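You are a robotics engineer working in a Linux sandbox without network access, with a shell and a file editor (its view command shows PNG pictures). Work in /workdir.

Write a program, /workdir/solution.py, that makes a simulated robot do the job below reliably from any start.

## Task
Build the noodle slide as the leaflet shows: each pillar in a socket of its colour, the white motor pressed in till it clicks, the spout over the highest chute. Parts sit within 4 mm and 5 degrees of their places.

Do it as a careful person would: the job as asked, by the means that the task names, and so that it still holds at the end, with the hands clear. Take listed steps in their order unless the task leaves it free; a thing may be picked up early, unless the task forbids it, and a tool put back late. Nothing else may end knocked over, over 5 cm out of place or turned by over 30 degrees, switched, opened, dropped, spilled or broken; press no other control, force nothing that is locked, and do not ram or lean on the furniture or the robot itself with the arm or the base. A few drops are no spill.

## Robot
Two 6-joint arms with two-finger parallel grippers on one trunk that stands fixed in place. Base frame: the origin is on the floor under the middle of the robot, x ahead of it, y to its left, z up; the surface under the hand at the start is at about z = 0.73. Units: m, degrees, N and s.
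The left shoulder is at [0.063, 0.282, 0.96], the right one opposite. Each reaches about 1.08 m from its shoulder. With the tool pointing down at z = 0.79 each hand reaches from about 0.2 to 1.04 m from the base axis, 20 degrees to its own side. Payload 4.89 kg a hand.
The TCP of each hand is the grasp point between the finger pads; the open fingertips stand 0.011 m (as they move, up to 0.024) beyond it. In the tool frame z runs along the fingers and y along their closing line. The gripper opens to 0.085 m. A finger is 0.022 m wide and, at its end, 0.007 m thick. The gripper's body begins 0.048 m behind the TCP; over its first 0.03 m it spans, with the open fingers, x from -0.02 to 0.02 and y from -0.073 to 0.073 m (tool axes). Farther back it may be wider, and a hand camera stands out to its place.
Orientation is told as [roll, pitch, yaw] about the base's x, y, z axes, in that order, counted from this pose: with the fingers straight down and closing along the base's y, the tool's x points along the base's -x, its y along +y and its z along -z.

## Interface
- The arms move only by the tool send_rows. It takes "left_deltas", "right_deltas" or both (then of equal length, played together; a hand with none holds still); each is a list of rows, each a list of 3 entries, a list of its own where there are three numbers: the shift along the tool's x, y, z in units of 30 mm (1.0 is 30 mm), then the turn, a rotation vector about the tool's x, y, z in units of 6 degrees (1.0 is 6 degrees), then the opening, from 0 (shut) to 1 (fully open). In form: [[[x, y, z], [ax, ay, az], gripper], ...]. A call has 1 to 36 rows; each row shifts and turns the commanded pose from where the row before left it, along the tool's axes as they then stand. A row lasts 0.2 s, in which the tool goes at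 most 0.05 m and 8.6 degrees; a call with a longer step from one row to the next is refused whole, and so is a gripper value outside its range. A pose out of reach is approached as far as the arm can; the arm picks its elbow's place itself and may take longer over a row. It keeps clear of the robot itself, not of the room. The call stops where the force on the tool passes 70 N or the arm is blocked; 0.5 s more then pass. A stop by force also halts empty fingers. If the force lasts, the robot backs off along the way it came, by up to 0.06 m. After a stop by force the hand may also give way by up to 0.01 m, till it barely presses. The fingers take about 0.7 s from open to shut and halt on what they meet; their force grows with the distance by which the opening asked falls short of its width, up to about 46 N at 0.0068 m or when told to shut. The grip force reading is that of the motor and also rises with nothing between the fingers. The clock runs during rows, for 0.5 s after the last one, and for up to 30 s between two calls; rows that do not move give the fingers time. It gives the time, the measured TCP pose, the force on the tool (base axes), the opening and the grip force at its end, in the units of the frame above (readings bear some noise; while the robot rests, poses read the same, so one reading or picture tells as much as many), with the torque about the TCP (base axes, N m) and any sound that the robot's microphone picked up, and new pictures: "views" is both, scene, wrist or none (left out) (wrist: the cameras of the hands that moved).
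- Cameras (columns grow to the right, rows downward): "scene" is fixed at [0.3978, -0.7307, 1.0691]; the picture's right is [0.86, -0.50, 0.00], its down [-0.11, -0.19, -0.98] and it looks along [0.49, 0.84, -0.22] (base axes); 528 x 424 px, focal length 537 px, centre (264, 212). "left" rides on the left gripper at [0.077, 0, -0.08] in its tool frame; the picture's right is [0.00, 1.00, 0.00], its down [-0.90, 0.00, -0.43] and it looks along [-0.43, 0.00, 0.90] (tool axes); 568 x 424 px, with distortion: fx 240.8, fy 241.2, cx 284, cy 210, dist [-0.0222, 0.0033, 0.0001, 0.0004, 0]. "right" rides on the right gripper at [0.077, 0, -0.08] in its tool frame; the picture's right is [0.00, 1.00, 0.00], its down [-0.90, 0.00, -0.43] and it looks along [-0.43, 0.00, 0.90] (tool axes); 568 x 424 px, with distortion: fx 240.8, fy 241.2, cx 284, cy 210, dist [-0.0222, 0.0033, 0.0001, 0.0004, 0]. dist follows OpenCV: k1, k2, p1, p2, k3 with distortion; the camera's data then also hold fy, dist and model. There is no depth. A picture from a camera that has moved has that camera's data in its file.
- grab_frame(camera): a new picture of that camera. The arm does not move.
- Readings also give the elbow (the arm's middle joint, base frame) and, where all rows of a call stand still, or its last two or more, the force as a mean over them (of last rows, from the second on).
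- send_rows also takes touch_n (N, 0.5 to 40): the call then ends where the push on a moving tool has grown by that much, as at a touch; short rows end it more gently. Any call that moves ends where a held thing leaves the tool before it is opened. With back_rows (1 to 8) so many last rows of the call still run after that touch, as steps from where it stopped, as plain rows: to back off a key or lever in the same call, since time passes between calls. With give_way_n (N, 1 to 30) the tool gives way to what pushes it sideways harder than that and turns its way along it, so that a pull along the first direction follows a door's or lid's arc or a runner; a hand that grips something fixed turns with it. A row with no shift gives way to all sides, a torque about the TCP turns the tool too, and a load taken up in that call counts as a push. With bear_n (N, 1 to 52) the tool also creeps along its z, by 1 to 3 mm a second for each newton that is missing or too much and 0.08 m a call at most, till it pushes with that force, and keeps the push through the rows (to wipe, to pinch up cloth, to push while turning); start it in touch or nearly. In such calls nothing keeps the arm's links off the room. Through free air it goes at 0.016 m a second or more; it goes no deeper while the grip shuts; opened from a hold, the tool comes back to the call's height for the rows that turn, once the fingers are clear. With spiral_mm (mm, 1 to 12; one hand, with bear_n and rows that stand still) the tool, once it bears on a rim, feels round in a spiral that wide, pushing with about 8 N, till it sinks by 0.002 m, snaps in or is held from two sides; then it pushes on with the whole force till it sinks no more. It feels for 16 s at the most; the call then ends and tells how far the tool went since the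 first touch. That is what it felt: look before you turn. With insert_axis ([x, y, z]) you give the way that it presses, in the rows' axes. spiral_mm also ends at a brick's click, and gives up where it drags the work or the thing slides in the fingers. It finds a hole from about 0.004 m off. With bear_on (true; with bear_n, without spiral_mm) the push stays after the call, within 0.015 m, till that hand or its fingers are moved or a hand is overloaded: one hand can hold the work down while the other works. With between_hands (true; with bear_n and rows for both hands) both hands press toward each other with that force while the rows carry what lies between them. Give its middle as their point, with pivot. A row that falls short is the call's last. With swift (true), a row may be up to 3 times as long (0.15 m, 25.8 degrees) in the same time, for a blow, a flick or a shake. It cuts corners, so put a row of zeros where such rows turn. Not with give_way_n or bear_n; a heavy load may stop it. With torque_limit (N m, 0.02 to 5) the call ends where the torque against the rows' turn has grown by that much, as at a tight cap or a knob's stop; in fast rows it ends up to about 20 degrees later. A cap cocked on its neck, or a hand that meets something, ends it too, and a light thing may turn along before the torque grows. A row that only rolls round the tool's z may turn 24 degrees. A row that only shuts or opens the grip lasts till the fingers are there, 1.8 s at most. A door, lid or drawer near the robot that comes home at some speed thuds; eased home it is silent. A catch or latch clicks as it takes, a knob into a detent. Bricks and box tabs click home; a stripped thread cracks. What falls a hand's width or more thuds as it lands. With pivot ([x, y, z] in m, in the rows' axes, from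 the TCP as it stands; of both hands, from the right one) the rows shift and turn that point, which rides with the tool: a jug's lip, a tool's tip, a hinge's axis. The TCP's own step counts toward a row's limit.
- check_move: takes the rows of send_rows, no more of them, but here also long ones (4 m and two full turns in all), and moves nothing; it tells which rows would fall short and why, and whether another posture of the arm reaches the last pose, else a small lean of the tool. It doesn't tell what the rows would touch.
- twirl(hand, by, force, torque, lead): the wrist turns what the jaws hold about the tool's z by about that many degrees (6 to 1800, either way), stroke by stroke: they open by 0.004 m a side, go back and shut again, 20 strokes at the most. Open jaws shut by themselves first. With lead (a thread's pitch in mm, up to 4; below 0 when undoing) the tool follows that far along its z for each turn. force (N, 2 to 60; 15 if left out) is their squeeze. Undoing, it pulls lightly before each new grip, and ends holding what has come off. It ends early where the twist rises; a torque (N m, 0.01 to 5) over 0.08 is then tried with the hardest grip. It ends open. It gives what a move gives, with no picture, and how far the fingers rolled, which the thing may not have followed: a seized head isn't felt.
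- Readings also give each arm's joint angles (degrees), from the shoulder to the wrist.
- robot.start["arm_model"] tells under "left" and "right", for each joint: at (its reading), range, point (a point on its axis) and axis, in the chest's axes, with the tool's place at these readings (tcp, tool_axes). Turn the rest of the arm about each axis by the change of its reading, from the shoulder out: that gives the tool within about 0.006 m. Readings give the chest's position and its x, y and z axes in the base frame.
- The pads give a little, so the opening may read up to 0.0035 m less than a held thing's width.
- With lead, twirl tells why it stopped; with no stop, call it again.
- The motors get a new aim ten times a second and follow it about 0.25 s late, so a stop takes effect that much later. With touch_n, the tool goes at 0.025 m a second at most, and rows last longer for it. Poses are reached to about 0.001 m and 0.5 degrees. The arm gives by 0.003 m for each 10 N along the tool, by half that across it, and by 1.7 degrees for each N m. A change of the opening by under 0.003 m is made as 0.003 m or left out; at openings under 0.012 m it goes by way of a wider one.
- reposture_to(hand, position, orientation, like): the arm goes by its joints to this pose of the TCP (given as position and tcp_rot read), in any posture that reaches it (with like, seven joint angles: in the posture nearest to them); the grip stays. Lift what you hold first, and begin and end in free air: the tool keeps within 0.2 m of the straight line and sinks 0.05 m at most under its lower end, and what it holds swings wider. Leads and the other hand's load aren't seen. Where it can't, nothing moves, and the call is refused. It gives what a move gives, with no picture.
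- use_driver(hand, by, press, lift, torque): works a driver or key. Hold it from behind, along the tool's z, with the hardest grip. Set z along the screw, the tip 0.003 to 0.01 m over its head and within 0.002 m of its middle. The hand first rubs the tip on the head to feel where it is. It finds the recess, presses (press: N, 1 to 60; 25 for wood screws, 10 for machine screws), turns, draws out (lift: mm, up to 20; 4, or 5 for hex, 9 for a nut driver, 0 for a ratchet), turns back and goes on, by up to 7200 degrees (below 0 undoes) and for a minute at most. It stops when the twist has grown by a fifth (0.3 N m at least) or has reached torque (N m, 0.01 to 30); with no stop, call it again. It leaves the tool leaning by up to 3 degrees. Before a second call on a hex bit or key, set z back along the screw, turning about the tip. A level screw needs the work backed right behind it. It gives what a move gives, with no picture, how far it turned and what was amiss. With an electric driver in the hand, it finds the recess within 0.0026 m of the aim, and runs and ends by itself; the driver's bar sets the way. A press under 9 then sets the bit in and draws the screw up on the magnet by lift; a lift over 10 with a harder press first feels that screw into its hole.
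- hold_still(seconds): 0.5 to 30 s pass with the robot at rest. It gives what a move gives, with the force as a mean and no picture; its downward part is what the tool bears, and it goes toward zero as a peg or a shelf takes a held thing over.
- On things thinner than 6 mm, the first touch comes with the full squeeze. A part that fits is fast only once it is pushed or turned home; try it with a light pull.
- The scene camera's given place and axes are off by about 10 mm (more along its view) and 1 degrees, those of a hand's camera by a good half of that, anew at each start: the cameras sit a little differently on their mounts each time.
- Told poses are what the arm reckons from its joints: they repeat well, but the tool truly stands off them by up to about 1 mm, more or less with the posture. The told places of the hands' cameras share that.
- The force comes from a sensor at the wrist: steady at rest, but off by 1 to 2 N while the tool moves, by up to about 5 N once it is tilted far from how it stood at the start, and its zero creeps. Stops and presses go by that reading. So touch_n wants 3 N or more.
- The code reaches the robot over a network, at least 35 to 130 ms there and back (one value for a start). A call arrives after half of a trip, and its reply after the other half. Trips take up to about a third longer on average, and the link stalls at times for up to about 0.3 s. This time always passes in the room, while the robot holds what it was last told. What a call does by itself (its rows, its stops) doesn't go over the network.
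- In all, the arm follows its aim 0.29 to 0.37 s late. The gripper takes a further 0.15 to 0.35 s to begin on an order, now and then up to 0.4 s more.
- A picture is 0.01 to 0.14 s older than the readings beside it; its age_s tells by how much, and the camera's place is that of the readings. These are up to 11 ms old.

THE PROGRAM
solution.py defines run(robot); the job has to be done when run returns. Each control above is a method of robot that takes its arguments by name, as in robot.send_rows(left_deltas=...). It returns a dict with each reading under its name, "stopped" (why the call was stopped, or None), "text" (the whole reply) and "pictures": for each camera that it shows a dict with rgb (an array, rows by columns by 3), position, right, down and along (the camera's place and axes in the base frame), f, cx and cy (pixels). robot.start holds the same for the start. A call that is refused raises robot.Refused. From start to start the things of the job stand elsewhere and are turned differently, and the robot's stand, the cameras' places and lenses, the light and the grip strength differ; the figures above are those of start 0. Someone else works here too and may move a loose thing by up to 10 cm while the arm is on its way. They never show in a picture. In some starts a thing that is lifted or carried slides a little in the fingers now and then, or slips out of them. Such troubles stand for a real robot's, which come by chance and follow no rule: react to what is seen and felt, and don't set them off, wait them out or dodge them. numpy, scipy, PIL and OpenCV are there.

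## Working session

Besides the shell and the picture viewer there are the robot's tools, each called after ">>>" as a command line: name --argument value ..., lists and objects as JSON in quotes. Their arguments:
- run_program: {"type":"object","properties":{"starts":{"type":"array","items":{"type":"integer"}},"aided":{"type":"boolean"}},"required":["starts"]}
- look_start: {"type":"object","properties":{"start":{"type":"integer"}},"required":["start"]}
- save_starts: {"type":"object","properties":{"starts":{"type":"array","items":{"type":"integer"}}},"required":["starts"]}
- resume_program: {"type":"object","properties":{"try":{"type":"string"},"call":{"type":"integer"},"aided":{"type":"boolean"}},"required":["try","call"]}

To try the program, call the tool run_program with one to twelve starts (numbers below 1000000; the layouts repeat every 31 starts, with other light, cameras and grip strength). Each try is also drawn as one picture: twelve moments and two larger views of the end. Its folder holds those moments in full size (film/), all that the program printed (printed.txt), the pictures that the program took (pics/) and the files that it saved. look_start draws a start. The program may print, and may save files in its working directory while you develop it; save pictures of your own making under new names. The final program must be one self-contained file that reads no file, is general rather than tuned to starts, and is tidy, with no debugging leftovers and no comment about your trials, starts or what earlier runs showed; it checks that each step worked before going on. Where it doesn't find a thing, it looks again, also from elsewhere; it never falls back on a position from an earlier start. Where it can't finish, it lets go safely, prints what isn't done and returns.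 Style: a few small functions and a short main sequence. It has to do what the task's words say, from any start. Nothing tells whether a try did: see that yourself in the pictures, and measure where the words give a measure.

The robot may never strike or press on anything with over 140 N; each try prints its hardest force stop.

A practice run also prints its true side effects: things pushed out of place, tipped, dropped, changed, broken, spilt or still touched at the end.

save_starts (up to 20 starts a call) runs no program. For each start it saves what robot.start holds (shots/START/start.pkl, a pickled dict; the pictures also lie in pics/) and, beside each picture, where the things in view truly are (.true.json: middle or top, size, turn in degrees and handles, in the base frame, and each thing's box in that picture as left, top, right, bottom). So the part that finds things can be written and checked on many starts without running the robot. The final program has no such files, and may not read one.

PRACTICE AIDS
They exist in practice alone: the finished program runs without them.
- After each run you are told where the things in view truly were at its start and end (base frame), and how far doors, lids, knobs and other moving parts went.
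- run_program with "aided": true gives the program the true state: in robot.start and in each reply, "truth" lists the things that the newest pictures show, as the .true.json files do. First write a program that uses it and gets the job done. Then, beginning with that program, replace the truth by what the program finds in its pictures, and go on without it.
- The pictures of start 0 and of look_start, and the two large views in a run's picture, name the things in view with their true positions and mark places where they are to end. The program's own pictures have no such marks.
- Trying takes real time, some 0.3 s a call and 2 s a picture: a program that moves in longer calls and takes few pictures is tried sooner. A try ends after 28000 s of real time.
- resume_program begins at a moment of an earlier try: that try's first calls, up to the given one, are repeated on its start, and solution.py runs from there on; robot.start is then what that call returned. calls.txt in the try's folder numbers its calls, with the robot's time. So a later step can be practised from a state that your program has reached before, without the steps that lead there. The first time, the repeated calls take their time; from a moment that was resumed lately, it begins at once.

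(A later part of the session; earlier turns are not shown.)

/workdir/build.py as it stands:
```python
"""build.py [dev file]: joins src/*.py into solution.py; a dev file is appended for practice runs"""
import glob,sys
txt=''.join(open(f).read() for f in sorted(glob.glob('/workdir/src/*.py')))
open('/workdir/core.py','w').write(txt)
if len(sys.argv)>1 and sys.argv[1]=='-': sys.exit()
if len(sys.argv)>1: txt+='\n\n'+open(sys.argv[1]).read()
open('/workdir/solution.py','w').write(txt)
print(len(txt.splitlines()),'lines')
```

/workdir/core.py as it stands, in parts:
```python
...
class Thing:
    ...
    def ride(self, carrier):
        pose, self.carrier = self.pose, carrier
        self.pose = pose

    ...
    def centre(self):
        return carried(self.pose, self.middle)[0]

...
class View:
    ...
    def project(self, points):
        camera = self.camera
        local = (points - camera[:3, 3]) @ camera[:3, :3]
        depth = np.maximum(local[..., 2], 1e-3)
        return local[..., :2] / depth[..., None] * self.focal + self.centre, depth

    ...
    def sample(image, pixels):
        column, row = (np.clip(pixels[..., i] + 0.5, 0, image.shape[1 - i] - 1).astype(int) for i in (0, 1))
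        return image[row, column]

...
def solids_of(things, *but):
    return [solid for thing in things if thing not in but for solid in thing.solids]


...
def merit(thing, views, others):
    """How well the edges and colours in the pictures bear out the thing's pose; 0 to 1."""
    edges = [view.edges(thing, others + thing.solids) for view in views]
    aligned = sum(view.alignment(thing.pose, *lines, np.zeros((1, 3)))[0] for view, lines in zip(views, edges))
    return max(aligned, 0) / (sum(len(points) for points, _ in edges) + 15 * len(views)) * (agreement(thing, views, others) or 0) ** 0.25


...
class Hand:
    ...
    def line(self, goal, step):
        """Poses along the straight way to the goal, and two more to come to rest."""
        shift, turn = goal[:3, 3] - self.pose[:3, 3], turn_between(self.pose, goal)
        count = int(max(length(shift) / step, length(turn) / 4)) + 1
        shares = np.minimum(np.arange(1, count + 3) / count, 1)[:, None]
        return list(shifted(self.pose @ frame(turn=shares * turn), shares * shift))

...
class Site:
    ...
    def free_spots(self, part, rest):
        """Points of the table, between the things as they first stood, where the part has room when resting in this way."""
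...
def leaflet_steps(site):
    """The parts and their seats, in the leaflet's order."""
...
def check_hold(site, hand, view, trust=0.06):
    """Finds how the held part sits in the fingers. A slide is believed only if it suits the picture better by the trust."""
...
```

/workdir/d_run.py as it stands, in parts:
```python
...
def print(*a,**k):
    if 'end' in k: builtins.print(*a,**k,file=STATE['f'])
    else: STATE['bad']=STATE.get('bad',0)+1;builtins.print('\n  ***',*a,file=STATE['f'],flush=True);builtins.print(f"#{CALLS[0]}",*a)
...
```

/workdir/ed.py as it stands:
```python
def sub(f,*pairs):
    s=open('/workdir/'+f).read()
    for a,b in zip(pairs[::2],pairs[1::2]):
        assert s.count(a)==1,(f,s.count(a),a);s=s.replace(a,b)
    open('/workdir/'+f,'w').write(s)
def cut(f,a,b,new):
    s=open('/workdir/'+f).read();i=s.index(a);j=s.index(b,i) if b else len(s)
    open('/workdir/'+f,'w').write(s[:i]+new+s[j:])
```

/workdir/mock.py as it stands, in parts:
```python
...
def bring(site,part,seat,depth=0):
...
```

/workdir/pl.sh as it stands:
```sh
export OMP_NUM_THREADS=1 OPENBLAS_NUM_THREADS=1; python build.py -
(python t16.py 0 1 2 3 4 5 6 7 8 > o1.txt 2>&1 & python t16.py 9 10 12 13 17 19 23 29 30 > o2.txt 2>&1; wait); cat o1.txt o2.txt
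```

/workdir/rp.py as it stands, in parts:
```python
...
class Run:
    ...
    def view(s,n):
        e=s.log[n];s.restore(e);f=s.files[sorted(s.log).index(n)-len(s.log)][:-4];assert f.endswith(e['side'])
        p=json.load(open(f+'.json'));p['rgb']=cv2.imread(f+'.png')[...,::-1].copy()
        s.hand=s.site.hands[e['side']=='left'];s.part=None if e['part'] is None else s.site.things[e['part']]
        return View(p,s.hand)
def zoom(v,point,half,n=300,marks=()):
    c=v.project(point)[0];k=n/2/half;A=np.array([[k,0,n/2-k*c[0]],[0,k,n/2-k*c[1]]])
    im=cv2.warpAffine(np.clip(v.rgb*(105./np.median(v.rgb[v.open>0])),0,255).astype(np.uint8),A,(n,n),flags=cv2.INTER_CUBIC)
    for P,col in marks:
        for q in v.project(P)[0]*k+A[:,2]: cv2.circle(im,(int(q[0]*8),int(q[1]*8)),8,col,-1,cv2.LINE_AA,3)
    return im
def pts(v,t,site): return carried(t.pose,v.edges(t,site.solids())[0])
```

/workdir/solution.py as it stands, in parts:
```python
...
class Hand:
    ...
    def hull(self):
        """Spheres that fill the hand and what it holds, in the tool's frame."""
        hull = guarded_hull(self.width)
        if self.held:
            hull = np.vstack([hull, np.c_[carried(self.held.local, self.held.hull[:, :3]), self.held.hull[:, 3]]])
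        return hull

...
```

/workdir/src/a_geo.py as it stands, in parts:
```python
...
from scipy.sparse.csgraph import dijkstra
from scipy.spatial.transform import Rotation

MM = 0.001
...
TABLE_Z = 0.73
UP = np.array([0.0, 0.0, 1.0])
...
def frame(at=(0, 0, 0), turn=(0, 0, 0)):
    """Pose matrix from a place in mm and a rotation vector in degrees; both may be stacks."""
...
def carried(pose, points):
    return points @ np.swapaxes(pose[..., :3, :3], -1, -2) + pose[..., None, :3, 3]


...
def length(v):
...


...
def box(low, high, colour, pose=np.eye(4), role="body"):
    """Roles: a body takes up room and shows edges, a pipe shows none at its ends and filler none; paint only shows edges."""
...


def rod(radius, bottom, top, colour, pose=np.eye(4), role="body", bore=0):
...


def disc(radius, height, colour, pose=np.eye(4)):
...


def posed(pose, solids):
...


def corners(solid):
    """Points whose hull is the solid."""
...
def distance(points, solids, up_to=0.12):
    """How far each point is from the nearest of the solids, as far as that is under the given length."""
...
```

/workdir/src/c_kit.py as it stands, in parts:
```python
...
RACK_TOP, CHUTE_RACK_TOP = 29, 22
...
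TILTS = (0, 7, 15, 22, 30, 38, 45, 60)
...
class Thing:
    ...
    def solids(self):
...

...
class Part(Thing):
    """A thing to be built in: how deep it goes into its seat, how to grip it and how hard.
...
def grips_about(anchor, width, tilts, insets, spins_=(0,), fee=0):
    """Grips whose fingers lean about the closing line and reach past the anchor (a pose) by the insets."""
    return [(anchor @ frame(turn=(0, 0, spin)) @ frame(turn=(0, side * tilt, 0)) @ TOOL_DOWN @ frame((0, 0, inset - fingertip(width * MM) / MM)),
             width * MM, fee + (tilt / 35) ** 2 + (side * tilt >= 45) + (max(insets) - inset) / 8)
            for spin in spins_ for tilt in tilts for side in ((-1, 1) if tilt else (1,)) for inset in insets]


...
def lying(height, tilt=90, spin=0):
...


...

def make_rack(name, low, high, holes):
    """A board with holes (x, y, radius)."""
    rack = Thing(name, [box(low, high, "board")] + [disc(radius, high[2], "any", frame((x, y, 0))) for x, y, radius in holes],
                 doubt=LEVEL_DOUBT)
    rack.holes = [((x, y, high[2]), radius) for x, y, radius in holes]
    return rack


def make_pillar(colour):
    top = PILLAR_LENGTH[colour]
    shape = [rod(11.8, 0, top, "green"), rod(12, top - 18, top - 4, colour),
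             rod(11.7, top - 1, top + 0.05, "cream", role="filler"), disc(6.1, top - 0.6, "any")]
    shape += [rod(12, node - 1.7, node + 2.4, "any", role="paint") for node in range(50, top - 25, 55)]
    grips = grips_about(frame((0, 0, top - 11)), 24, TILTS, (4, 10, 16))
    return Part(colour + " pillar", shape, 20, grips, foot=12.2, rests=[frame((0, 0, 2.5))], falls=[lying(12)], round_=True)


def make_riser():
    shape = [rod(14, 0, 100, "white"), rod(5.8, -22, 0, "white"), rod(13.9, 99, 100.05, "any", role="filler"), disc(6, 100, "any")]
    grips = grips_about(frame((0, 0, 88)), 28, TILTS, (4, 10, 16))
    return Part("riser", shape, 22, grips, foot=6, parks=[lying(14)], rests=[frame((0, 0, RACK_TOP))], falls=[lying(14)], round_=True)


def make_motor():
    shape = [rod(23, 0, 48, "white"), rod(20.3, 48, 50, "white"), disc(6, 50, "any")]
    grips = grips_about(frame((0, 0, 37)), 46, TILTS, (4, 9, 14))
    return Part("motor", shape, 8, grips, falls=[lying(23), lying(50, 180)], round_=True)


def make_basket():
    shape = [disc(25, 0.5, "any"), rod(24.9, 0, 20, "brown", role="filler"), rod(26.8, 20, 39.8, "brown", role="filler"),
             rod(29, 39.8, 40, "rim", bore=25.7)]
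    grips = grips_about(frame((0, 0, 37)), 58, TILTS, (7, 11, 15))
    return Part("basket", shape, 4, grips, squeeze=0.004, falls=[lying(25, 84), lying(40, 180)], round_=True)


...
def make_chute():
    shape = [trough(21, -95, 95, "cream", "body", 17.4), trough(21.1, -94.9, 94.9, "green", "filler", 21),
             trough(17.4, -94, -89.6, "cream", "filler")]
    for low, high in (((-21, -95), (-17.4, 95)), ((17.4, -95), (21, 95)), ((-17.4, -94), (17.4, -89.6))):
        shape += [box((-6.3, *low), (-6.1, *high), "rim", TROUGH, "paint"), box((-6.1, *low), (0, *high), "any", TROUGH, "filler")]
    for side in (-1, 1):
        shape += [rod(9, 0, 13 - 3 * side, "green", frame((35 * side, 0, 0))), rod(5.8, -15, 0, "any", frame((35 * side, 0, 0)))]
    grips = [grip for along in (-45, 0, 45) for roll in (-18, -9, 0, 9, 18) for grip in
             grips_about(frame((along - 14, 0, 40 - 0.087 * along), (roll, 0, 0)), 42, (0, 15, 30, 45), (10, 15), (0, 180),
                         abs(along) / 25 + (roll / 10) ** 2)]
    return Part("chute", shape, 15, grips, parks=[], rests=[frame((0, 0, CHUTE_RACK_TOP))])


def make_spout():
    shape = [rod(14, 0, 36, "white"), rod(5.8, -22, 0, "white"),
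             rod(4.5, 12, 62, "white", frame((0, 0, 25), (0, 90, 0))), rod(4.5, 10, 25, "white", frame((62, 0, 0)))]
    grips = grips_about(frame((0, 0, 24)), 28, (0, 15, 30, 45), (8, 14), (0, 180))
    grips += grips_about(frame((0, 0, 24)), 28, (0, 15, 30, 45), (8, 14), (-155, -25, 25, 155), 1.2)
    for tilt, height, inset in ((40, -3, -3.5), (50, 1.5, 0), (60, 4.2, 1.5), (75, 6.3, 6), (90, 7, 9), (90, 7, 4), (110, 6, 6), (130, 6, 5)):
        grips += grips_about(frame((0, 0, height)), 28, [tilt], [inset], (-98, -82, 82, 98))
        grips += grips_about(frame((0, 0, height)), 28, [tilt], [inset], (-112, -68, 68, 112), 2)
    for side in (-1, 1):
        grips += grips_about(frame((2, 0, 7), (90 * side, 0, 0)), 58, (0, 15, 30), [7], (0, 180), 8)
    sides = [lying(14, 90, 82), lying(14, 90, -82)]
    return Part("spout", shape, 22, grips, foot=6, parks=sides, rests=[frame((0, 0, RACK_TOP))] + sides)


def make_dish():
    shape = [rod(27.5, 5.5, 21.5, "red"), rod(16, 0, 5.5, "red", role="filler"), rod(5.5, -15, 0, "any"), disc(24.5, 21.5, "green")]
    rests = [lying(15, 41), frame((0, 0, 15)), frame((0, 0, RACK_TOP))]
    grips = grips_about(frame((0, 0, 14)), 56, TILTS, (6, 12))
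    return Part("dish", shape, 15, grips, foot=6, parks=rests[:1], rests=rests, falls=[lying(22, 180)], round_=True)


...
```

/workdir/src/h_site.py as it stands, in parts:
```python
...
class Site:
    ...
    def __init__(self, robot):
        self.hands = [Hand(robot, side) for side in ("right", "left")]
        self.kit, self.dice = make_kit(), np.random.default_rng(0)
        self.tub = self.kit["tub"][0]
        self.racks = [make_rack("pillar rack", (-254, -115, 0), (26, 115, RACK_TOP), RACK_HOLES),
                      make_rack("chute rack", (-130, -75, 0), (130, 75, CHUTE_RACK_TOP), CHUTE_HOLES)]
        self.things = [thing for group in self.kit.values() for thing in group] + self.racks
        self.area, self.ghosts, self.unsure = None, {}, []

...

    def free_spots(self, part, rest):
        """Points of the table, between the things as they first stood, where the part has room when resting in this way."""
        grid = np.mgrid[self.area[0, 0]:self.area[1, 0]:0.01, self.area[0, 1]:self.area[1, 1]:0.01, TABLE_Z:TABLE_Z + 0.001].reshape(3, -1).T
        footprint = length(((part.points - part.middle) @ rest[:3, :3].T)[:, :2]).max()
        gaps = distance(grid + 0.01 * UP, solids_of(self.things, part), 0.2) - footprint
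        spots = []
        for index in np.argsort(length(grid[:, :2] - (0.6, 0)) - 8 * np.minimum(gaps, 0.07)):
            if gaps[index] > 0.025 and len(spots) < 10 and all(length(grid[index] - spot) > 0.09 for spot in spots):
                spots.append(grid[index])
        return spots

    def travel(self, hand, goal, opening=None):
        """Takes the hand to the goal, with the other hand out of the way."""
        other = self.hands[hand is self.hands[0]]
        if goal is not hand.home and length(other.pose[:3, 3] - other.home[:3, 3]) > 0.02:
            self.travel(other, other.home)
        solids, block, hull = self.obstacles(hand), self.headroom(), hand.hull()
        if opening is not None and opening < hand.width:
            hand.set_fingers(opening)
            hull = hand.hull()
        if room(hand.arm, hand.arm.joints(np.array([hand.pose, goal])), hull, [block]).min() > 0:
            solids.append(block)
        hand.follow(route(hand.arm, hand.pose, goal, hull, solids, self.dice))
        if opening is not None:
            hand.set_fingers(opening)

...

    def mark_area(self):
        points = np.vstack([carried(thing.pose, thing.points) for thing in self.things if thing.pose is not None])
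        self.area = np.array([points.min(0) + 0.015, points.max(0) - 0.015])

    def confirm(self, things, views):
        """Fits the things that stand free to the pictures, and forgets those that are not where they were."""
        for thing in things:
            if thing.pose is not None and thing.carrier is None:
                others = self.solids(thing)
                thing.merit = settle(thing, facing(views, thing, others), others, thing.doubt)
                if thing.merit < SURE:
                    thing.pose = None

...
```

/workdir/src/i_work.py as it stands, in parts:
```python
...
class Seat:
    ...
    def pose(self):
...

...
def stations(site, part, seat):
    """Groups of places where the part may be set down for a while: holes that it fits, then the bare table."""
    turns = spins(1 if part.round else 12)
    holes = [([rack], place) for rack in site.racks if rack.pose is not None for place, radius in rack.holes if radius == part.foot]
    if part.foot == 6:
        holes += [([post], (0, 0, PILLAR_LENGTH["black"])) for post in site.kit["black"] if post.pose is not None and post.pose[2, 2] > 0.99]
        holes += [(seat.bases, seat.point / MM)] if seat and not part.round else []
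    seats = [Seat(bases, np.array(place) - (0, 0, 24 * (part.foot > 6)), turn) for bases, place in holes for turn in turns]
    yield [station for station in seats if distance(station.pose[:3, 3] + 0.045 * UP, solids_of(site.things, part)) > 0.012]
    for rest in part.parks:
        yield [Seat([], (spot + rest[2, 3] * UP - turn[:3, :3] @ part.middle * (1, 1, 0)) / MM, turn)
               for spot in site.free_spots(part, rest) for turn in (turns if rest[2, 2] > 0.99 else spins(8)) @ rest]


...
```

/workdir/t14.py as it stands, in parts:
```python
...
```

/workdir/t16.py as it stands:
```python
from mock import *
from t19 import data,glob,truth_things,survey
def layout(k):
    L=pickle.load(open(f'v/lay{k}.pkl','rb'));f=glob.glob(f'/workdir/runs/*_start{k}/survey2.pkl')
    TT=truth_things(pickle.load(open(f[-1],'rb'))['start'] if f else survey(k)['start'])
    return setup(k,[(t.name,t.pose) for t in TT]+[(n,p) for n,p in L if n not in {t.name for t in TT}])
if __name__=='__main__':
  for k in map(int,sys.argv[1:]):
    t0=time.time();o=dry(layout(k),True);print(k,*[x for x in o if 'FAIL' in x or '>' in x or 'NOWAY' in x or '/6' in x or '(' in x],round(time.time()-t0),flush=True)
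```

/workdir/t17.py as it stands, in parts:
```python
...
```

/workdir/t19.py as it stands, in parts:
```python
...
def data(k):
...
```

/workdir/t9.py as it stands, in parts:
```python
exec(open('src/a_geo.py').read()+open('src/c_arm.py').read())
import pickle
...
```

```bash
cd /workdir && cat > /tmp/e1.py <<'EOF'
from ed import *
sub('src/c_kit.py',
'''rod(13.9, 99, 100.05, "any", role="filler"), disc(6, 100, "any")]''','''rod(13.9, 99, 100.05, "any", role="filler"), disc(6.1, 99.4, "any")]''',
'''shape = [rod(23, 0, 48, "white"), rod(20.3, 48, 50, "white"), disc(6, 50, "any")]''',
'''shape = [rod(23, 0, 47.2, "white"), rod(19.9, 47.2, 49.9, "white", role="filler"), disc(20, 50, "any"), disc(6.3, 49.3, "any")]''',
'''    shape = [rod(14, 0, 36, "white"), rod(5.8, -22, 0, "white"),
             rod(4.5, 12, 62, "white", frame((0, 0, 25), (0, 90, 0))), rod(4.5, 10, 25, "white", frame((62, 0, 0)))]
''','''    shape = [rod(14, 0, 36, "white"), rod(6, -21, 0, "white"), rod(4.5, 14, 55, "white", frame((0, 0, 25), (0, 90, 0)), "pipe"),
             rod(4.5, -2.4, 2.4, "white", frame((59.9, 0, 22.9), (0, 135, 0)), "pipe"),
             rod(4.5, 10, 18, "white", frame((62, 0, 0)), "pipe"), disc(4.5, 10, "any", frame((62, 0, 0)))]
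''',
'''    shape = [rod(27.5, 5.5, 21.5, "red"), rod(16, 0, 5.5, "red", role="filler"), rod(5.5, -15, 0, "any"), disc(24.5, 21.5, "green")]
''','''    shape = [rod(27.8, 5.5, 21.7, "red"), rod(19.8, 0.1, 5.5, "red", role="filler"), disc(19.9, 0, "any"), rod(5.5, -15, 0, "any"),
             disc(25.3, 21.7, "green")]
''')
EOF
PYTHONPATH=. python /tmp/e1.py && python build.py - && cat > t38.py <<'EOF'
from rp import *
ims=[]
for name,n in (('015_start0',355),('015_start11',349),('015_start14',386),('015_start0',384)):
    R=Run(name);v=R.view(n);p=R.part;site=R.site;p0=p.pose;l0=p.local
    m0=merit(p,[v],site.solids(p))
    check_hold(site,R.hand,v,trust=1);pa=p.pose;ma=merit(p,[v],site.solids(p));A=pts(v,p,site);da=(p.local@np.linalg.inv(l0))[:3,3]*1e3
    p.pose=p0;check_hold(site,R.hand,v,trust=-1);pb=p.pose;mb=merit(p,[v],site.solids(p));B=pts(v,p,site);db=(p.local@np.linalg.inv(l0))[:3,3]*1e3
    print(name,n,'%.2f %.2f %.2f'%(m0,ma,mb),da,db)
    c=carried(p0,np.array([0,0,.08]))[0]
    ims+=[zoom(v,c,90,400),zoom(v,c,90,400,[(A,(255,0,0)),(B,(0,0,255))])]
cv2.imwrite('v/a.png',np.vstack([np.hstack(ims[0::2]),np.hstack(ims[1::2])])[...,::-1])
EOF
python t38.py
```

```text
015_start0 355 0.60 0.60 0.62 [ 0.14 -0.45 -0.19] [-0.62 -0.44  0.65]
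015_start11 349 0.56 0.53 0.54 [-0.39 -0.5  -0.14] [-0.74 -0.49  0.21]
015_start14 386 0.60 0.59 0.61 [-0.11  0.2  -0.06] [-0.78  0.1   0.82]
015_start0 384 0.59 0.63 0.65 [-0.05 -0.14 -0.41] [-0.81 -0.09  0.14]
```

View /workdir/v/a.png

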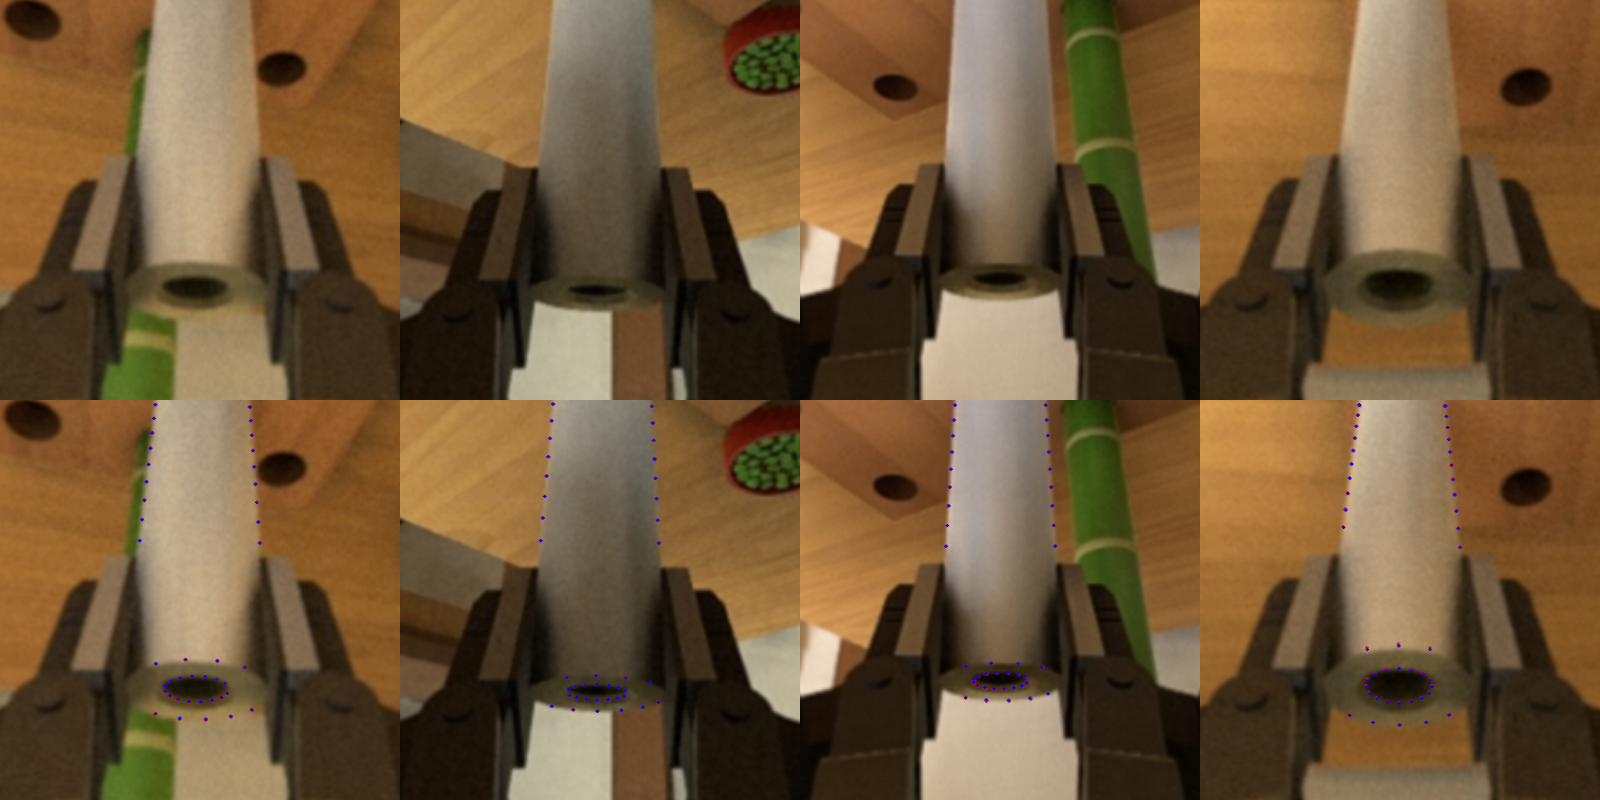

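```bash
cd /workdir && cat > /tmp/e1.py <<'EOF'
from ed import *
sub('src/c_kit.py',
'''(side * tilt >= 45) + (max(insets) - inset) / 8)
            for spin in spins_ for tilt in tilts for side in ((-1, 1) if tilt else (1,)) for inset in insets]
''','''(side * tilt >= 45) + (max(insets) - inset) / 5)
            for spin in spins_ for tilt in tilts for side in ((-1, 1) if tilt else (1,)) for inset in insets]


def grips_on_rod(top, width):
    """Grips on the upper end of a rod; the deeper, the safer."""
    return [grip for depth, insets, fee in ((29, [16], 0), (20, [16], 1), (11, (4, 9, 13, 16), 2.5))
            for grip in grips_about(frame((0, 0, top - depth)), width, TILTS, insets, fee=fee)]
''',
'''    grips = grips_about(frame((0, 0, top - 11)), 24, TILTS, (4, 10, 16))
    return Part(colour + " pillar", shape, 20, grips, foot=12.2, rests=[frame((0, 0, 2.5))], falls=[lying(12)], round_=True)''',
'''    return Part(colour + " pillar", shape, 20, grips_on_rod(top, 24), foot=12.2, rests=[frame((0, 0, 2.5))], falls=[lying(12)], round_=True)''',
'''    grips = grips_about(frame((0, 0, 88)), 28, TILTS, (4, 10, 16))
    return Part("riser", shape, 22, grips, foot=6, parks=[lying(14)], rests=[frame((0, 0, RACK_TOP))], falls=[lying(14)], round_=True)''',
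'''    return Part("riser", shape, 22, grips_on_rod(100, 28), foot=6, parks=[lying(14)], rests=[frame((0, 0, RACK_TOP))],
                falls=[lying(14)], round_=True)''',
'''grips_about(frame((0, 0, 37)), 46, TILTS, (4, 9, 14))''','''grips_about(frame((0, 0, 31)), 46, TILTS, (4, 10, 16))''',
'''58, TILTS, (7, 11, 15))''','''58, TILTS, (9, 17, 25))''',
'''(0, 15, 30, 45), (10, 15), (0, 180),''','''(0, 15, 30, 45), (14, 23, 31), (0, 180),''',
'''grips = grips_about(frame((0, 0, 24)), 28, (0, 15, 30, 45), (8, 14), (0, 180))
    grips += grips_about(frame((0, 0, 24)), 28, (0, 15, 30, 45), (8, 14), (-155, -25, 25, 155), 1.2)''',
'''grips = grips_about(frame((0, 0, 22)), 28, (0, 15, 30, 45), (10, 16), (0, 180))
    grips += grips_about(frame((0, 0, 22)), 28, (0, 15, 30, 45), (10, 16), (-155, -25, 25, 155), 1.2)''',
'''56, TILTS, (6, 12))''','''56, TILTS, (6, 12, 18))''')
sub('src/a_geo.py','from scipy.spatial.transform','from scipy.spatial import ConvexHull\nfrom scipy.spatial.transform')
sub('src/h_site.py',
'''        grid = np.mgrid[self.area[0, 0]:self.area[1, 0]:0.01, self.area[0, 1]:self.area[1, 1]:0.01, TABLE_Z:TABLE_Z + 0.001].reshape(3, -1).T
        footprint = length(((part.points - part.middle) @ rest[:3, :3].T)[:, :2]).max()
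''','''        footprint = length(((part.points - part.middle) @ rest[:3, :3].T)[:, :2]).max()
        grid = np.mgrid[0.4:1.1:0.01, -0.7:0.8:0.01, TABLE_Z:TABLE_Z + 0.001].reshape(3, -1).T
        grid = grid[(grid[:, :2] @ self.area[:, :2].T + self.area[:, 2]).max(1) < -footprint]
''',
'''        self.area = np.array([points.min(0) + 0.015, points.max(0) - 0.015])''','''        self.area = ConvexHull(points[:, :2]).equations''')
EOF
PYTHONPATH=. python /tmp/e1.py && cat mock.py && time bash pl.sh
```

```text
"""kinematic stand-in for planning tests"""
from core import *
import pickle,time,sys
np.set_printoptions(precision=2,suppress=True,linewidth=170)
class Mock:
    class Refused(Exception): pass
    def __init__(s,k): s.start=pickle.load(open(f'/workdir/shots/{k}/start.pkl','rb'))
def setup(k,things):
    site=Site(Mock(k));pool={}
    for n,p in things: pool.setdefault(n,[]).append(p)
    for t in site.things: t.pose=pool[t.name].pop(0)
    site.mark_area()
    return site
def bring(site,part,seat,depth=0):
    o=''
    for n in range(12):
        M=next_move(site,part,seat)
        if M is None:
            th,st=in_the_way(site,part,seat);o+='{'+th.name[:3]+bring(site,th,st)+'}';continue
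        hand=M.hand;a=part.pose@M.grip;tilt=lambda T:round(angle(T[:3,2],-UP));target=M.target
        o+=('~' if M.slack<.01 else '')+f'{hand.side[0]}{tilt(a)}/{tilt(M.tool)}'+('' if target.final else '>'+(target.bases[0].name[:7] if target.bases else 'table')+'>')
        hand.pose=shifted(a,(part.depth+LIFT)*UP);part.pose=hand.pose@np.linalg.inv(M.grip);hand.held=part;part.ride(hand);hand.width=M.width
        try: route(hand.arm,hand.pose,shifted(M.tool,(part.depth+LIFT)*UP),hand.hull(),site.obstacles(hand),site.dice)
        except Trouble: o+='[NOWAY]'
        hand.held=None;part.ride(None);part.pose=M.tool@np.linalg.inv(M.grip)
        if target is seat: return o
def dry(site,verbose=False):
    out=[]
    for part,seat in leaflet_steps(site):
        t0=time.time()
        try: o=bring(site,part,seat)
        except Trouble: o='FAIL';part.pose=seat.pose
        part.ride(site.tub);dt=time.time()-t0
        out.append(part.name[:3]+':'+o+(f'({dt:.0f}s)' if dt>10 else ''))
    return out
0 spo:r40/50>riser>l0/0(12s) 30
1 21
2 spo:r40/50>riser>l0/0(12s) 32
3 spo:r40/50>black p>r15/15(11s) 28
4 ris:r60/60 15
5 spo:r40/50>riser>l15/15(11s) 26
6 spo:r7/7>table>r0/90>black p>r30/30(29s) 50
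7 spo:r40/50>black p>r30/30(13s) 34
8 18
9 16
10 spo:r0/90>black p>r30/30(12s) 29
12 red:{blur7/7>pillar >}r38/38 spo:FAIL(22s) 47
13 spo:l40/50>riser>l0/0(12s) 30
17 spo:r40/50>riser>l0/0(13s) 32
19 spo:FAIL(34s) 54
23 spo:r50/40>black p>l45/45(10s) 31
29 red:{blar7/7>table>}{blur0/0>pillar >}r30/30(23s) spo:r50/40>black p>l15/15(10s) 51
30 red:{blar7/7>table>}{blur7/7>table>}{blur7/7>table>}{whir0/0>table>}{whir15/15>table>}{risr0/0>pillar >}{risr0/0>pillar >}r45/45>pillar >r15/15(49s) chu:FAIL spo:l50/40>black p>l45/45(11s) 79
real	6m8.301s
user	10m9.211s
sys	0m10.621s
```

```bash
cd /workdir && sed -n 36,40p runs/015_start12/log.txt | cut -c1-250; cat > t39.py <<'EOF'
from t16 import *
ims=[]
for k in map(int,sys.argv[1:]):
    site=layout(k);im=np.full((450,750,3),255,np.uint8)
    P=lambda p:np.c_[(0.8-p[:,1])*500,(1.3-p[:,0])*500].astype(np.int32)
    for t in sorted(site.things,key=lambda t:t.centre[2]):
        for s in t.solids:
            if s.role!='paint': cv2.polylines(im,[cv2.convexHull(P(corners(s)))],True,{'red':(0,0,255),'blue':(255,0,0),'yellow':(0,200,200),'white':(150,150,150),'green':(0,160,0)}.get(s.colour,(0,0,0)))
    sp=site.kit['spout'][0]
    for q in P(np.array(site.free_spots(sp,sp.parks[0])).reshape(-1,3)): cv2.circle(im,tuple(map(int,q)),4,(255,0,255),-1)
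    for x in (.5,.6,1.1): cv2.line(im,(0,int((1.3-x)*500)),(750,int((1.3-x)*500)),(220,220,220))
    cv2.putText(im,str(k),(5,20),0,.7,(0,0,0));ims.append(im)
cv2.imwrite('v/a.png',np.vstack([np.hstack(ims[i:i+2]) for i in range(0,len(ims),2)]))
EOF
python t39.py 12 19 30 6 29 0
```

```text
#404 849s black pillar r15/15 [ 924.3 -175.5  854. ] STATION ght#407:53/1.6/0d f6:0.8 ght#411:52/0.1/0d f30:1.1 hold#415:55/2.4/-0.1d w24.0 
    put hold#417:52/1.4/0.3d pil:75/0.2 f14:2.0 pil:75/0.4 ted#424:57/1.8/0d miss1.8/0.4 
#424 889s spout r40/40 [1046.9 -151.9  741.1] STATION ght#427:50/0.6/0d f6:0.5 ght#430:49/0.2/0d f30:0.6 hold#435:45/0.8/0.4d w27.5 
    put hold#437:43/0.3/0.0d f5:3.3 <#441 heard: thud > ted#443:3/2.0/0d miss2.0/0.4 ted#446:3/4.7/1d miss4.7/1.4 ted#448:2/6.4/2d miss6.4/2.0 
  *** spout: it does not sit right; trying again
```

View /workdir/v/a.png

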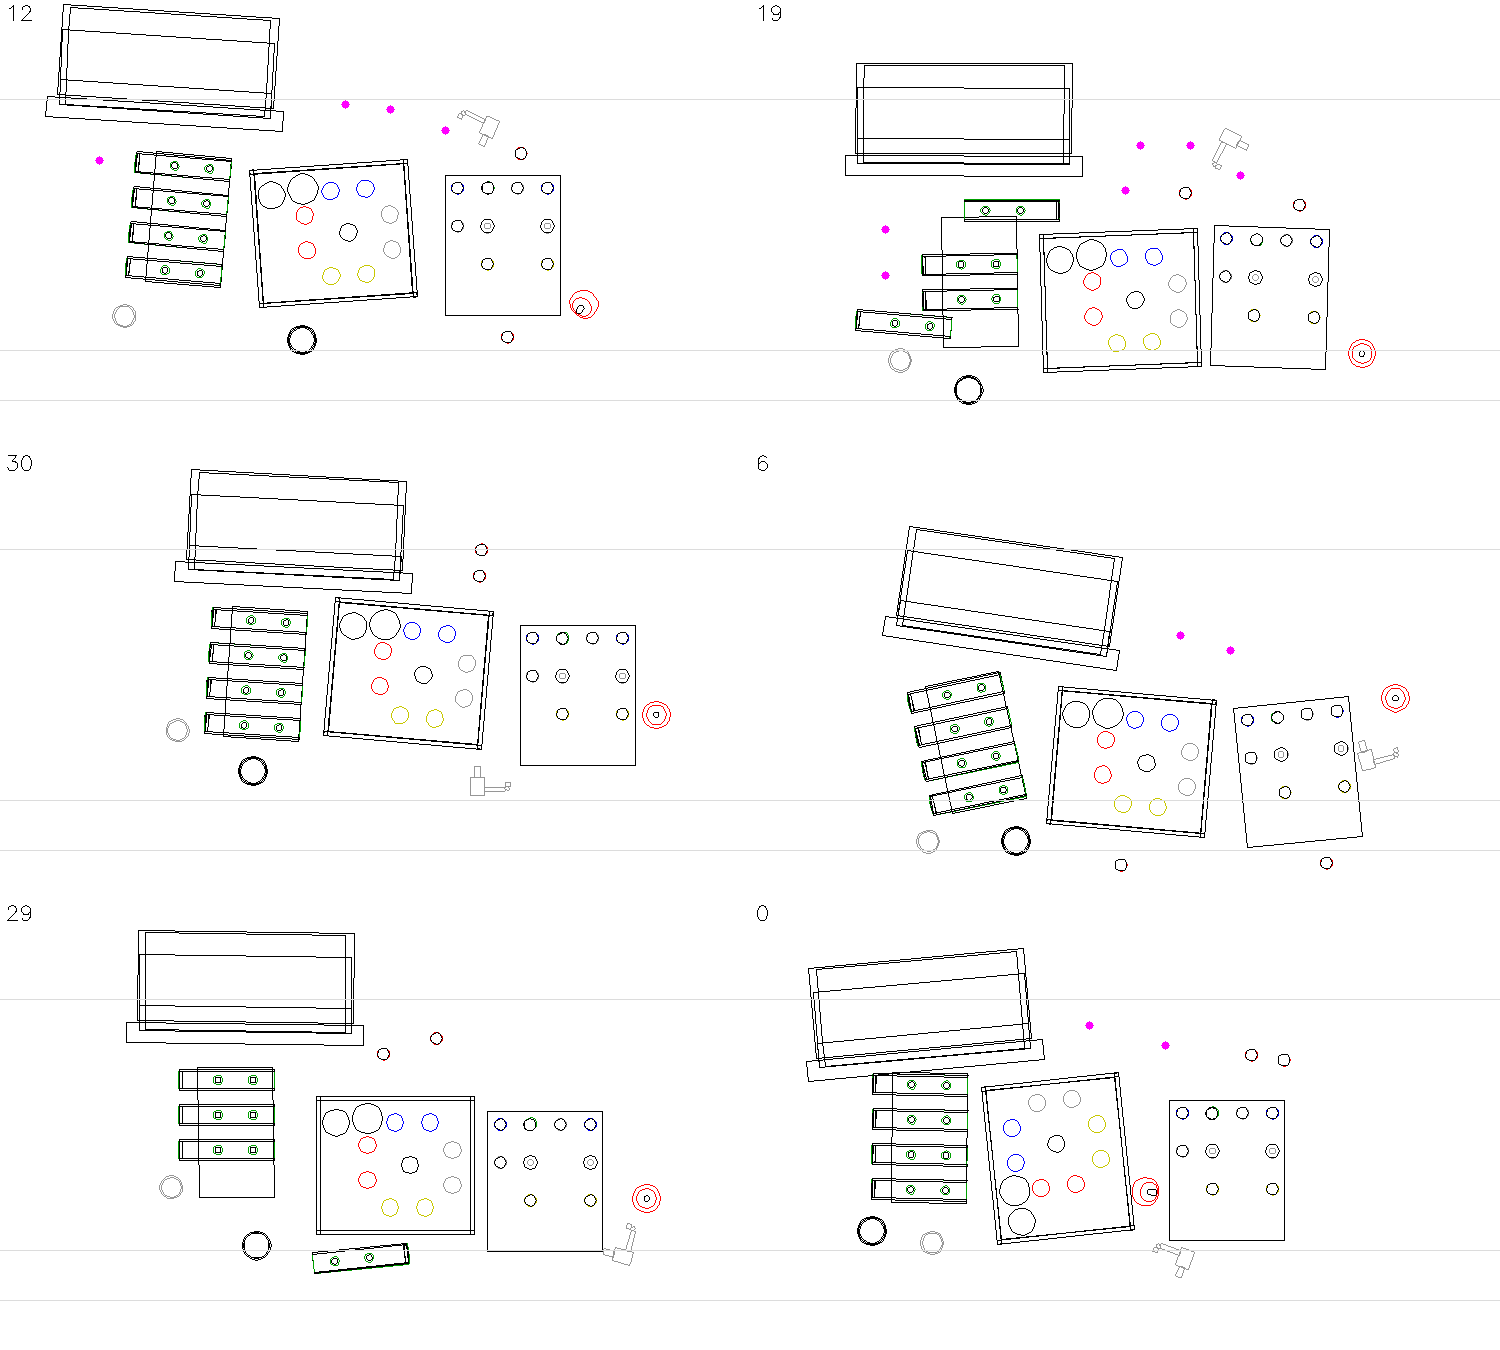

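```bash
cd /workdir && cat > t40.py <<'EOF'
from t19 import *
ims=[]
for k in map(int,sys.argv[1:]):
    V,T,st=data(k);c=.004;H,W=290,500
    r,q=np.mgrid[:H,:W];P=np.dstack([1.4-r*c,1.0-q*c,0*r+.73]).reshape(-1,3);S=[]
    for v in V:
        px,d=v.project(P);ok=(v.sample(v.open,px)>0)&(d>.05);a=v.sample(v.rgb,px).astype(np.float32)*100/np.median(v.rgb);a[~ok]=np.nan;S.append(a)
    im=np.clip(np.nan_to_num(np.nanmedian(S,0)),0,255).astype(np.uint8).reshape(H,W,3).copy()
    cv2.line(im,(0,int(.9/c)),(20,int(.9/c)),(255,255,255));cv2.line(im,(W//2,H-20),(W//2,H),(255,255,255));cv2.putText(im,str(k),(5,20),0,.7,(255,255,255));ims.append(im)
cv2.imwrite('v/a.png',np.vstack([np.hstack(ims[i:i+3]) for i in range(0,len(ims),3)])[...,::-1])
EOF
python t40.py 12 19 30 6 29 0 1 3 4 5 9 10 2>&1 | tail -1
```

```text
  im=np.clip(np.nan_to_num(np.nanmedian(S,0)),0,255).astype(np.uint8).reshape(H,W,3).copy()
```

View /workdir/v/a.png

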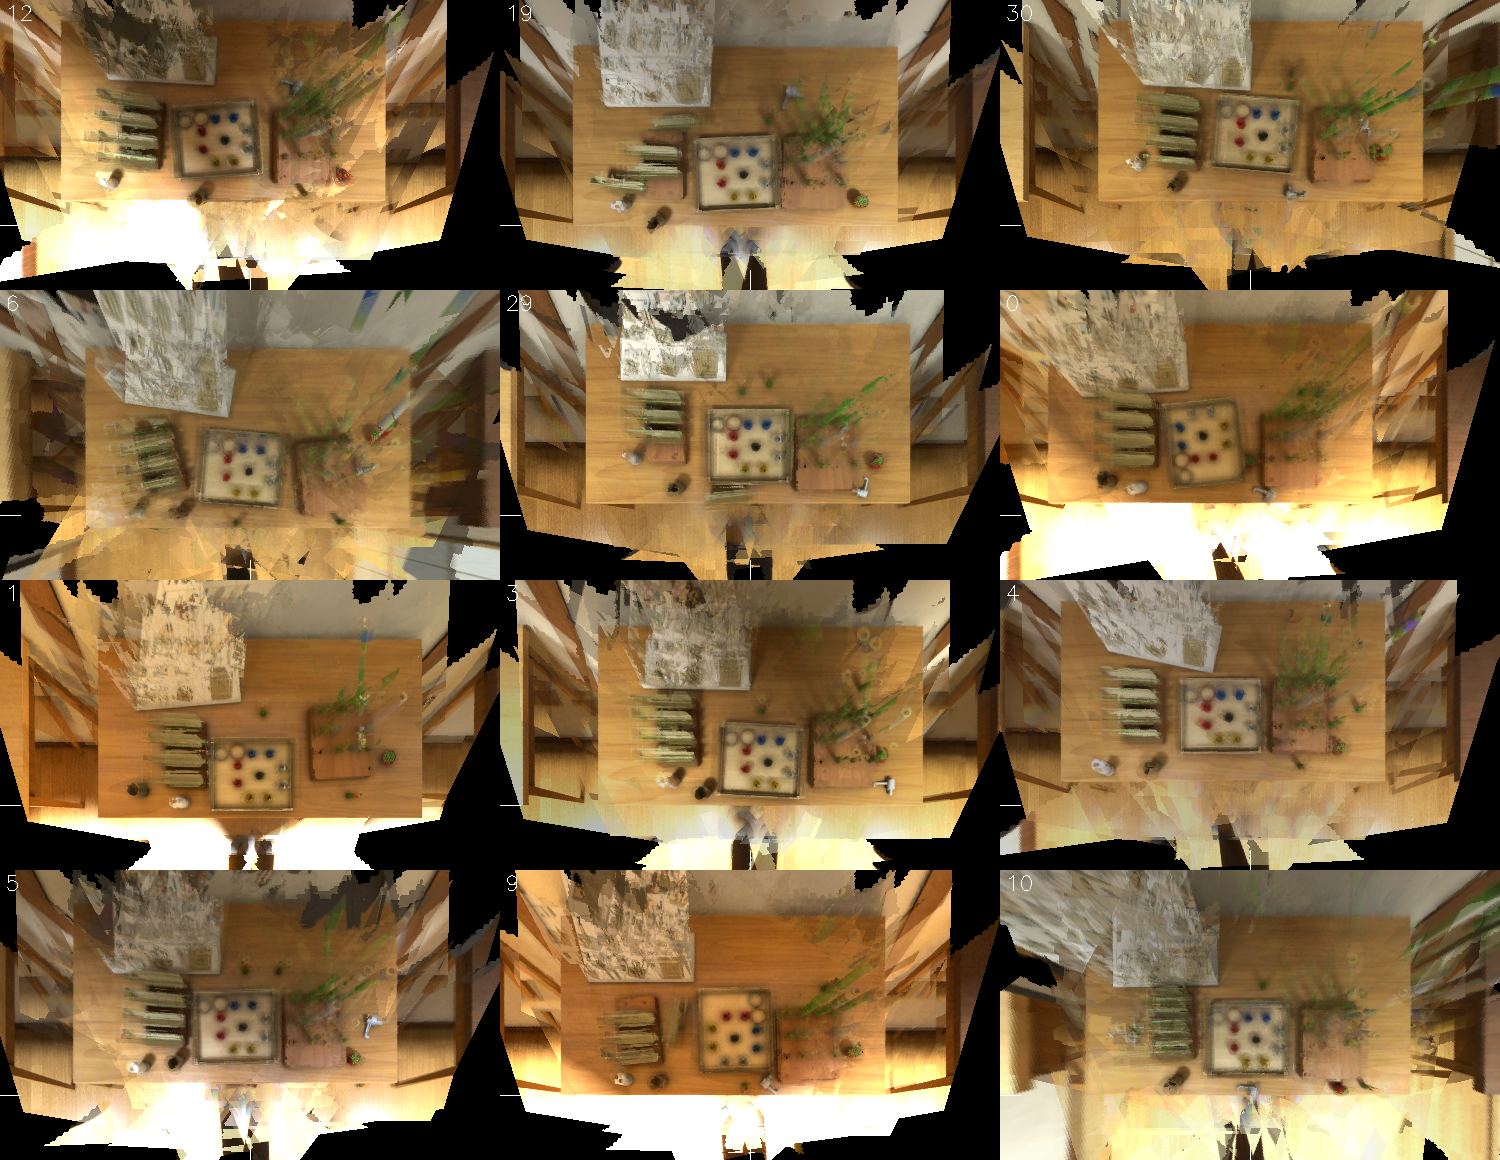

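```bash
cd /workdir && cat > /tmp/e1.py <<'EOF'
from ed import *
sub('src/a_geo.py','from scipy.spatial import ConvexHull\n','')
sub('src/c_kit.py',
'''def make_rack(name, low, high, holes):
    """A board with holes (x, y, radius)."""''','''def make_rack(name, low, high, holes, bare_to):
    """A board with holes (x, y, radius); up to x = bare_to they are small enough to lay things across."""''',
'''    rack.holes = [((x, y, high[2]), radius) for x, y, radius in holes]
''','''    rack.holes = [((x, y, high[2]), radius) for x, y, radius in holes]
    rack.bare = box(low, (bare_to, *high[1:]), "board")
''')
sub('src/h_site.py','RACK_HOLES),','RACK_HOLES, -164),','CHUTE_HOLES)]','CHUTE_HOLES, 130)]')
cut('src/h_site.py','    def free_spots','    def travel','''    def free_spots(self, part, rest):
        """Points of the table and of the racks where the part has room when resting in this way."""
        footprint = length(((part.points - part.middle) @ rest[:3, :3].T)[:, :2]).max()
        found = []
        for rack in [None] + [rack for rack in self.racks if rack.pose is not None]:
            board, = posed(rack.pose, [rack.bare]) if rack else [self.area]
            low, high = board.low + 0.8 * footprint, board.high - 0.8 * footprint
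            grid = np.mgrid[low[0]:high[0]:0.01, low[1]:high[1]:0.01, :1].reshape(3, -1).T
            grid = carried(board.pose, grid + board.high[2] * UP)
            found += zip(grid, distance(grid + 0.01 * UP, solids_of(self.things, part, rack), 0.2) - footprint)
        spots = []
        for spot, gap in sorted(found, key=lambda pair: length(pair[0][:2] - (0.6, 0)) - 8 * min(pair[1], 0.07)):
            if gap > 0.025 and len(spots) < 10 and all(length(spot - other) > 0.09 for other in spots):
                spots.append(spot)
        return spots

''')
cut('src/h_site.py','    def mark_area','    def confirm','''    def mark_area(self):
        """Notes the part of the table that is known to be there, as things stand on it."""
        points = np.vstack([thing.centre if isinstance(thing, Part) else carried(thing.pose, thing.points)
                            for thing in self.things if thing.pose is not None]) / MM
        self.area = box((*points.min(0)[:2], 0), (*points.max(0)[:2], TABLE_Z / MM), "board")

''')
EOF
PYTHONPATH=. python /tmp/e1.py && sed -i 's/^def dry(site,verbose=False):/def dry(site,verbose=False):/' mock.py && python build.py - && export OMP_NUM_THREADS=1 && (python t16.py 12 6 29 > o1.txt 2>&1 & python t16.py 19 30 > o2.txt 2>&1; wait); cat o1.txt o2.txt
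```

```text
12 red:{blur7/7>pillar >}r38/38 spo:{blar15/15>pillar >}r40/40>table>l40/50>riser>l15/15(23s) 49
6 spo:r8/8>table>r40/50>riser>l0/0(30s) 48
29 red:{blar7/7>table>}{blur0/0>pillar >}r30/30(22s) spo:r50/40>black p>l15/15(10s) 49
19 spo:r40/40>table>l40/50>riser>l0/0(31s) 51
30 red:{blar7/7>table>}{blur7/7>table>}{blur7/7>table>}{whir0/0>table>}{whir7/7>table>}{risr0/0>pillar >}{risr15/15>chute r>}r45/45>pillar >r15/15(47s) chu:FAIL ris:l60/60 spo:l50/40>black p>l45/45(11s) 72
```

```bash
cd /workdir && cat > t41.py <<'EOF'
from t16 import *
import mock
site=layout(30);im=np.full((900,1500,3),255,np.uint8)
for part,seat in leaflet_steps(site):
    try: o=mock.bring(site,part,seat)
    except Trouble as e: print(e);break
    part.ride(site.tub);print(part.name,o)
P=lambda p:np.c_[(0.8-p[:,1])*1000,(1.3-p[:,0])*1000].astype(np.int32)
for t in sorted(site.things,key=lambda t:t.centre[2]):
    for s in t.solids:
        cv2.polylines(im,[cv2.convexHull(P(corners(s)))],True,{'red':(0,0,255),'blue':(255,0,0),'yellow':(0,200,200),'white':(150,150,150),'green':(0,160,0)}.get(s.colour,(0,0,0)))
    if isinstance(t,Part): cv2.putText(im,t.name[:3],tuple(map(int,P(t.centre[None])[0]+14)),0,.5,(0,0,0))
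cv2.imwrite('v/a.png',im[100:,200:1400])
EOF
OMP_NUM_THREADS=1 python t41.py
```

```text
basket l30/30
motor l22/22
red pillar r30/30
red pillar {blar7/7>table>}{blur7/7>table>}{blur7/7>table>}{whir0/0>table>}{whir7/7>table>}{risr0/0>pillar >}{risr15/15>chute r>}r45/45>pillar >r15/15
chute l0/0
yellow pillar r15/15
yellow pillar r0/0
chute l0/0
white pillar r7/7
white pillar r7/7
chute l45/45
blue pillar l45/45
blue pillar l30/30
no grip reaches both the part and its seat
```

View /workdir/v/a.png

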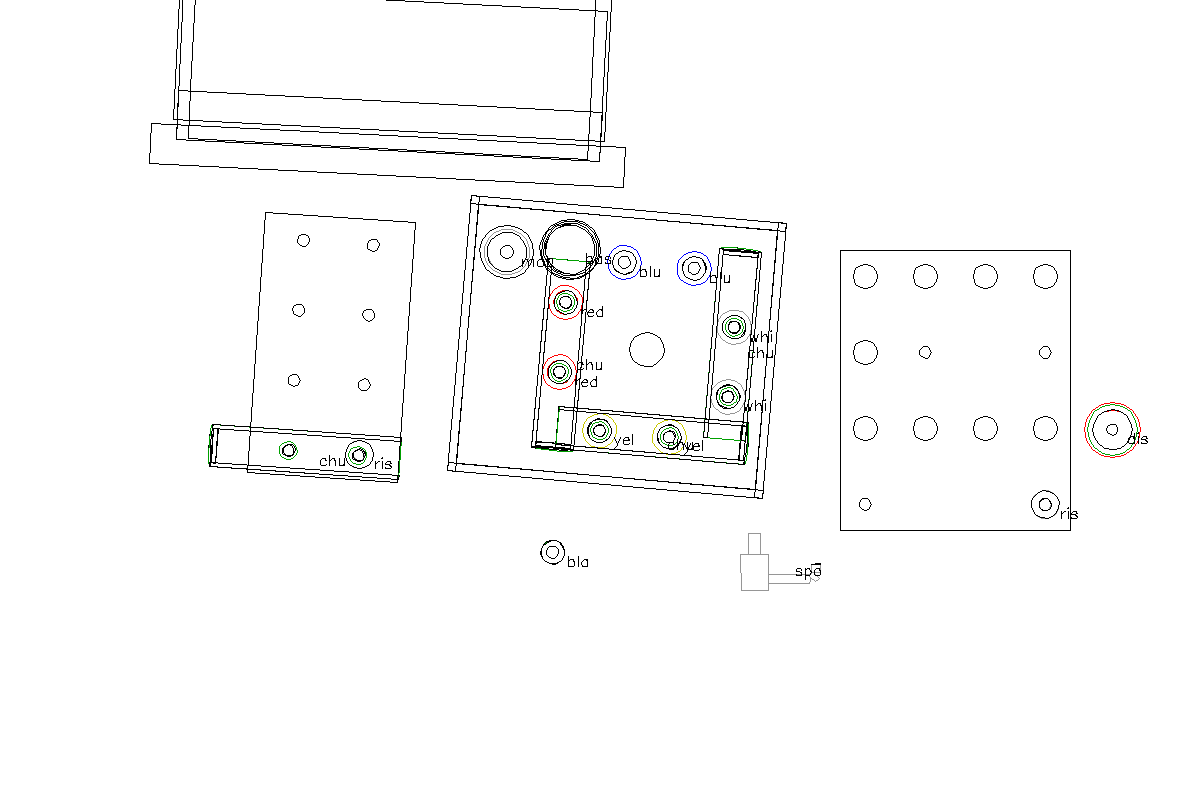

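```bash
cd /workdir && cat > /tmp/e1.py <<'EOF'
from ed import *
sub('src/i_work.py',
'''    yield [station for station in seats if distance(station.pose[:3, 3] + 0.045 * UP, solids_of(site.things, part)) > 0.012]
''','''    yield [station for station in seats
           if distance(carried(station.pose, part.hull[:, :3]), solids_of(site.things, part, *station.bases), 0.01).min() > 0.006]
''')
EOF
PYTHONPATH=. python /tmp/e1.py && python build.py - && export OMP_NUM_THREADS=1 && (python t16.py 0 3 29 > o1.txt 2>&1 & python t16.py 30 > o2.txt 2>&1; wait); cat o1.txt o2.txt; python build.py d_run.py; cp solution.py keep_016.py
```

```text
0 spo:r40/50>riser>l0/0(10s) 26
3 spo:r40/50>black p>r15/15(11s) 28
29 red:{blar7/7>table>}{blur0/0>pillar >}r30/30(21s) spo:r50/40>black p>l15/15 47
30 red:{blar7/7>table>}{blur7/7>table>}{blur7/7>table>}{whir0/0>table>}{whir7/7>table>}{risr0/0>pillar >}{risr0/0>black p>}r45/45>pillar >r15/15(44s) chu:FAIL ris:l60/60 spo:l50/40>black p>l45/45(10s) 71
1693 lines
```

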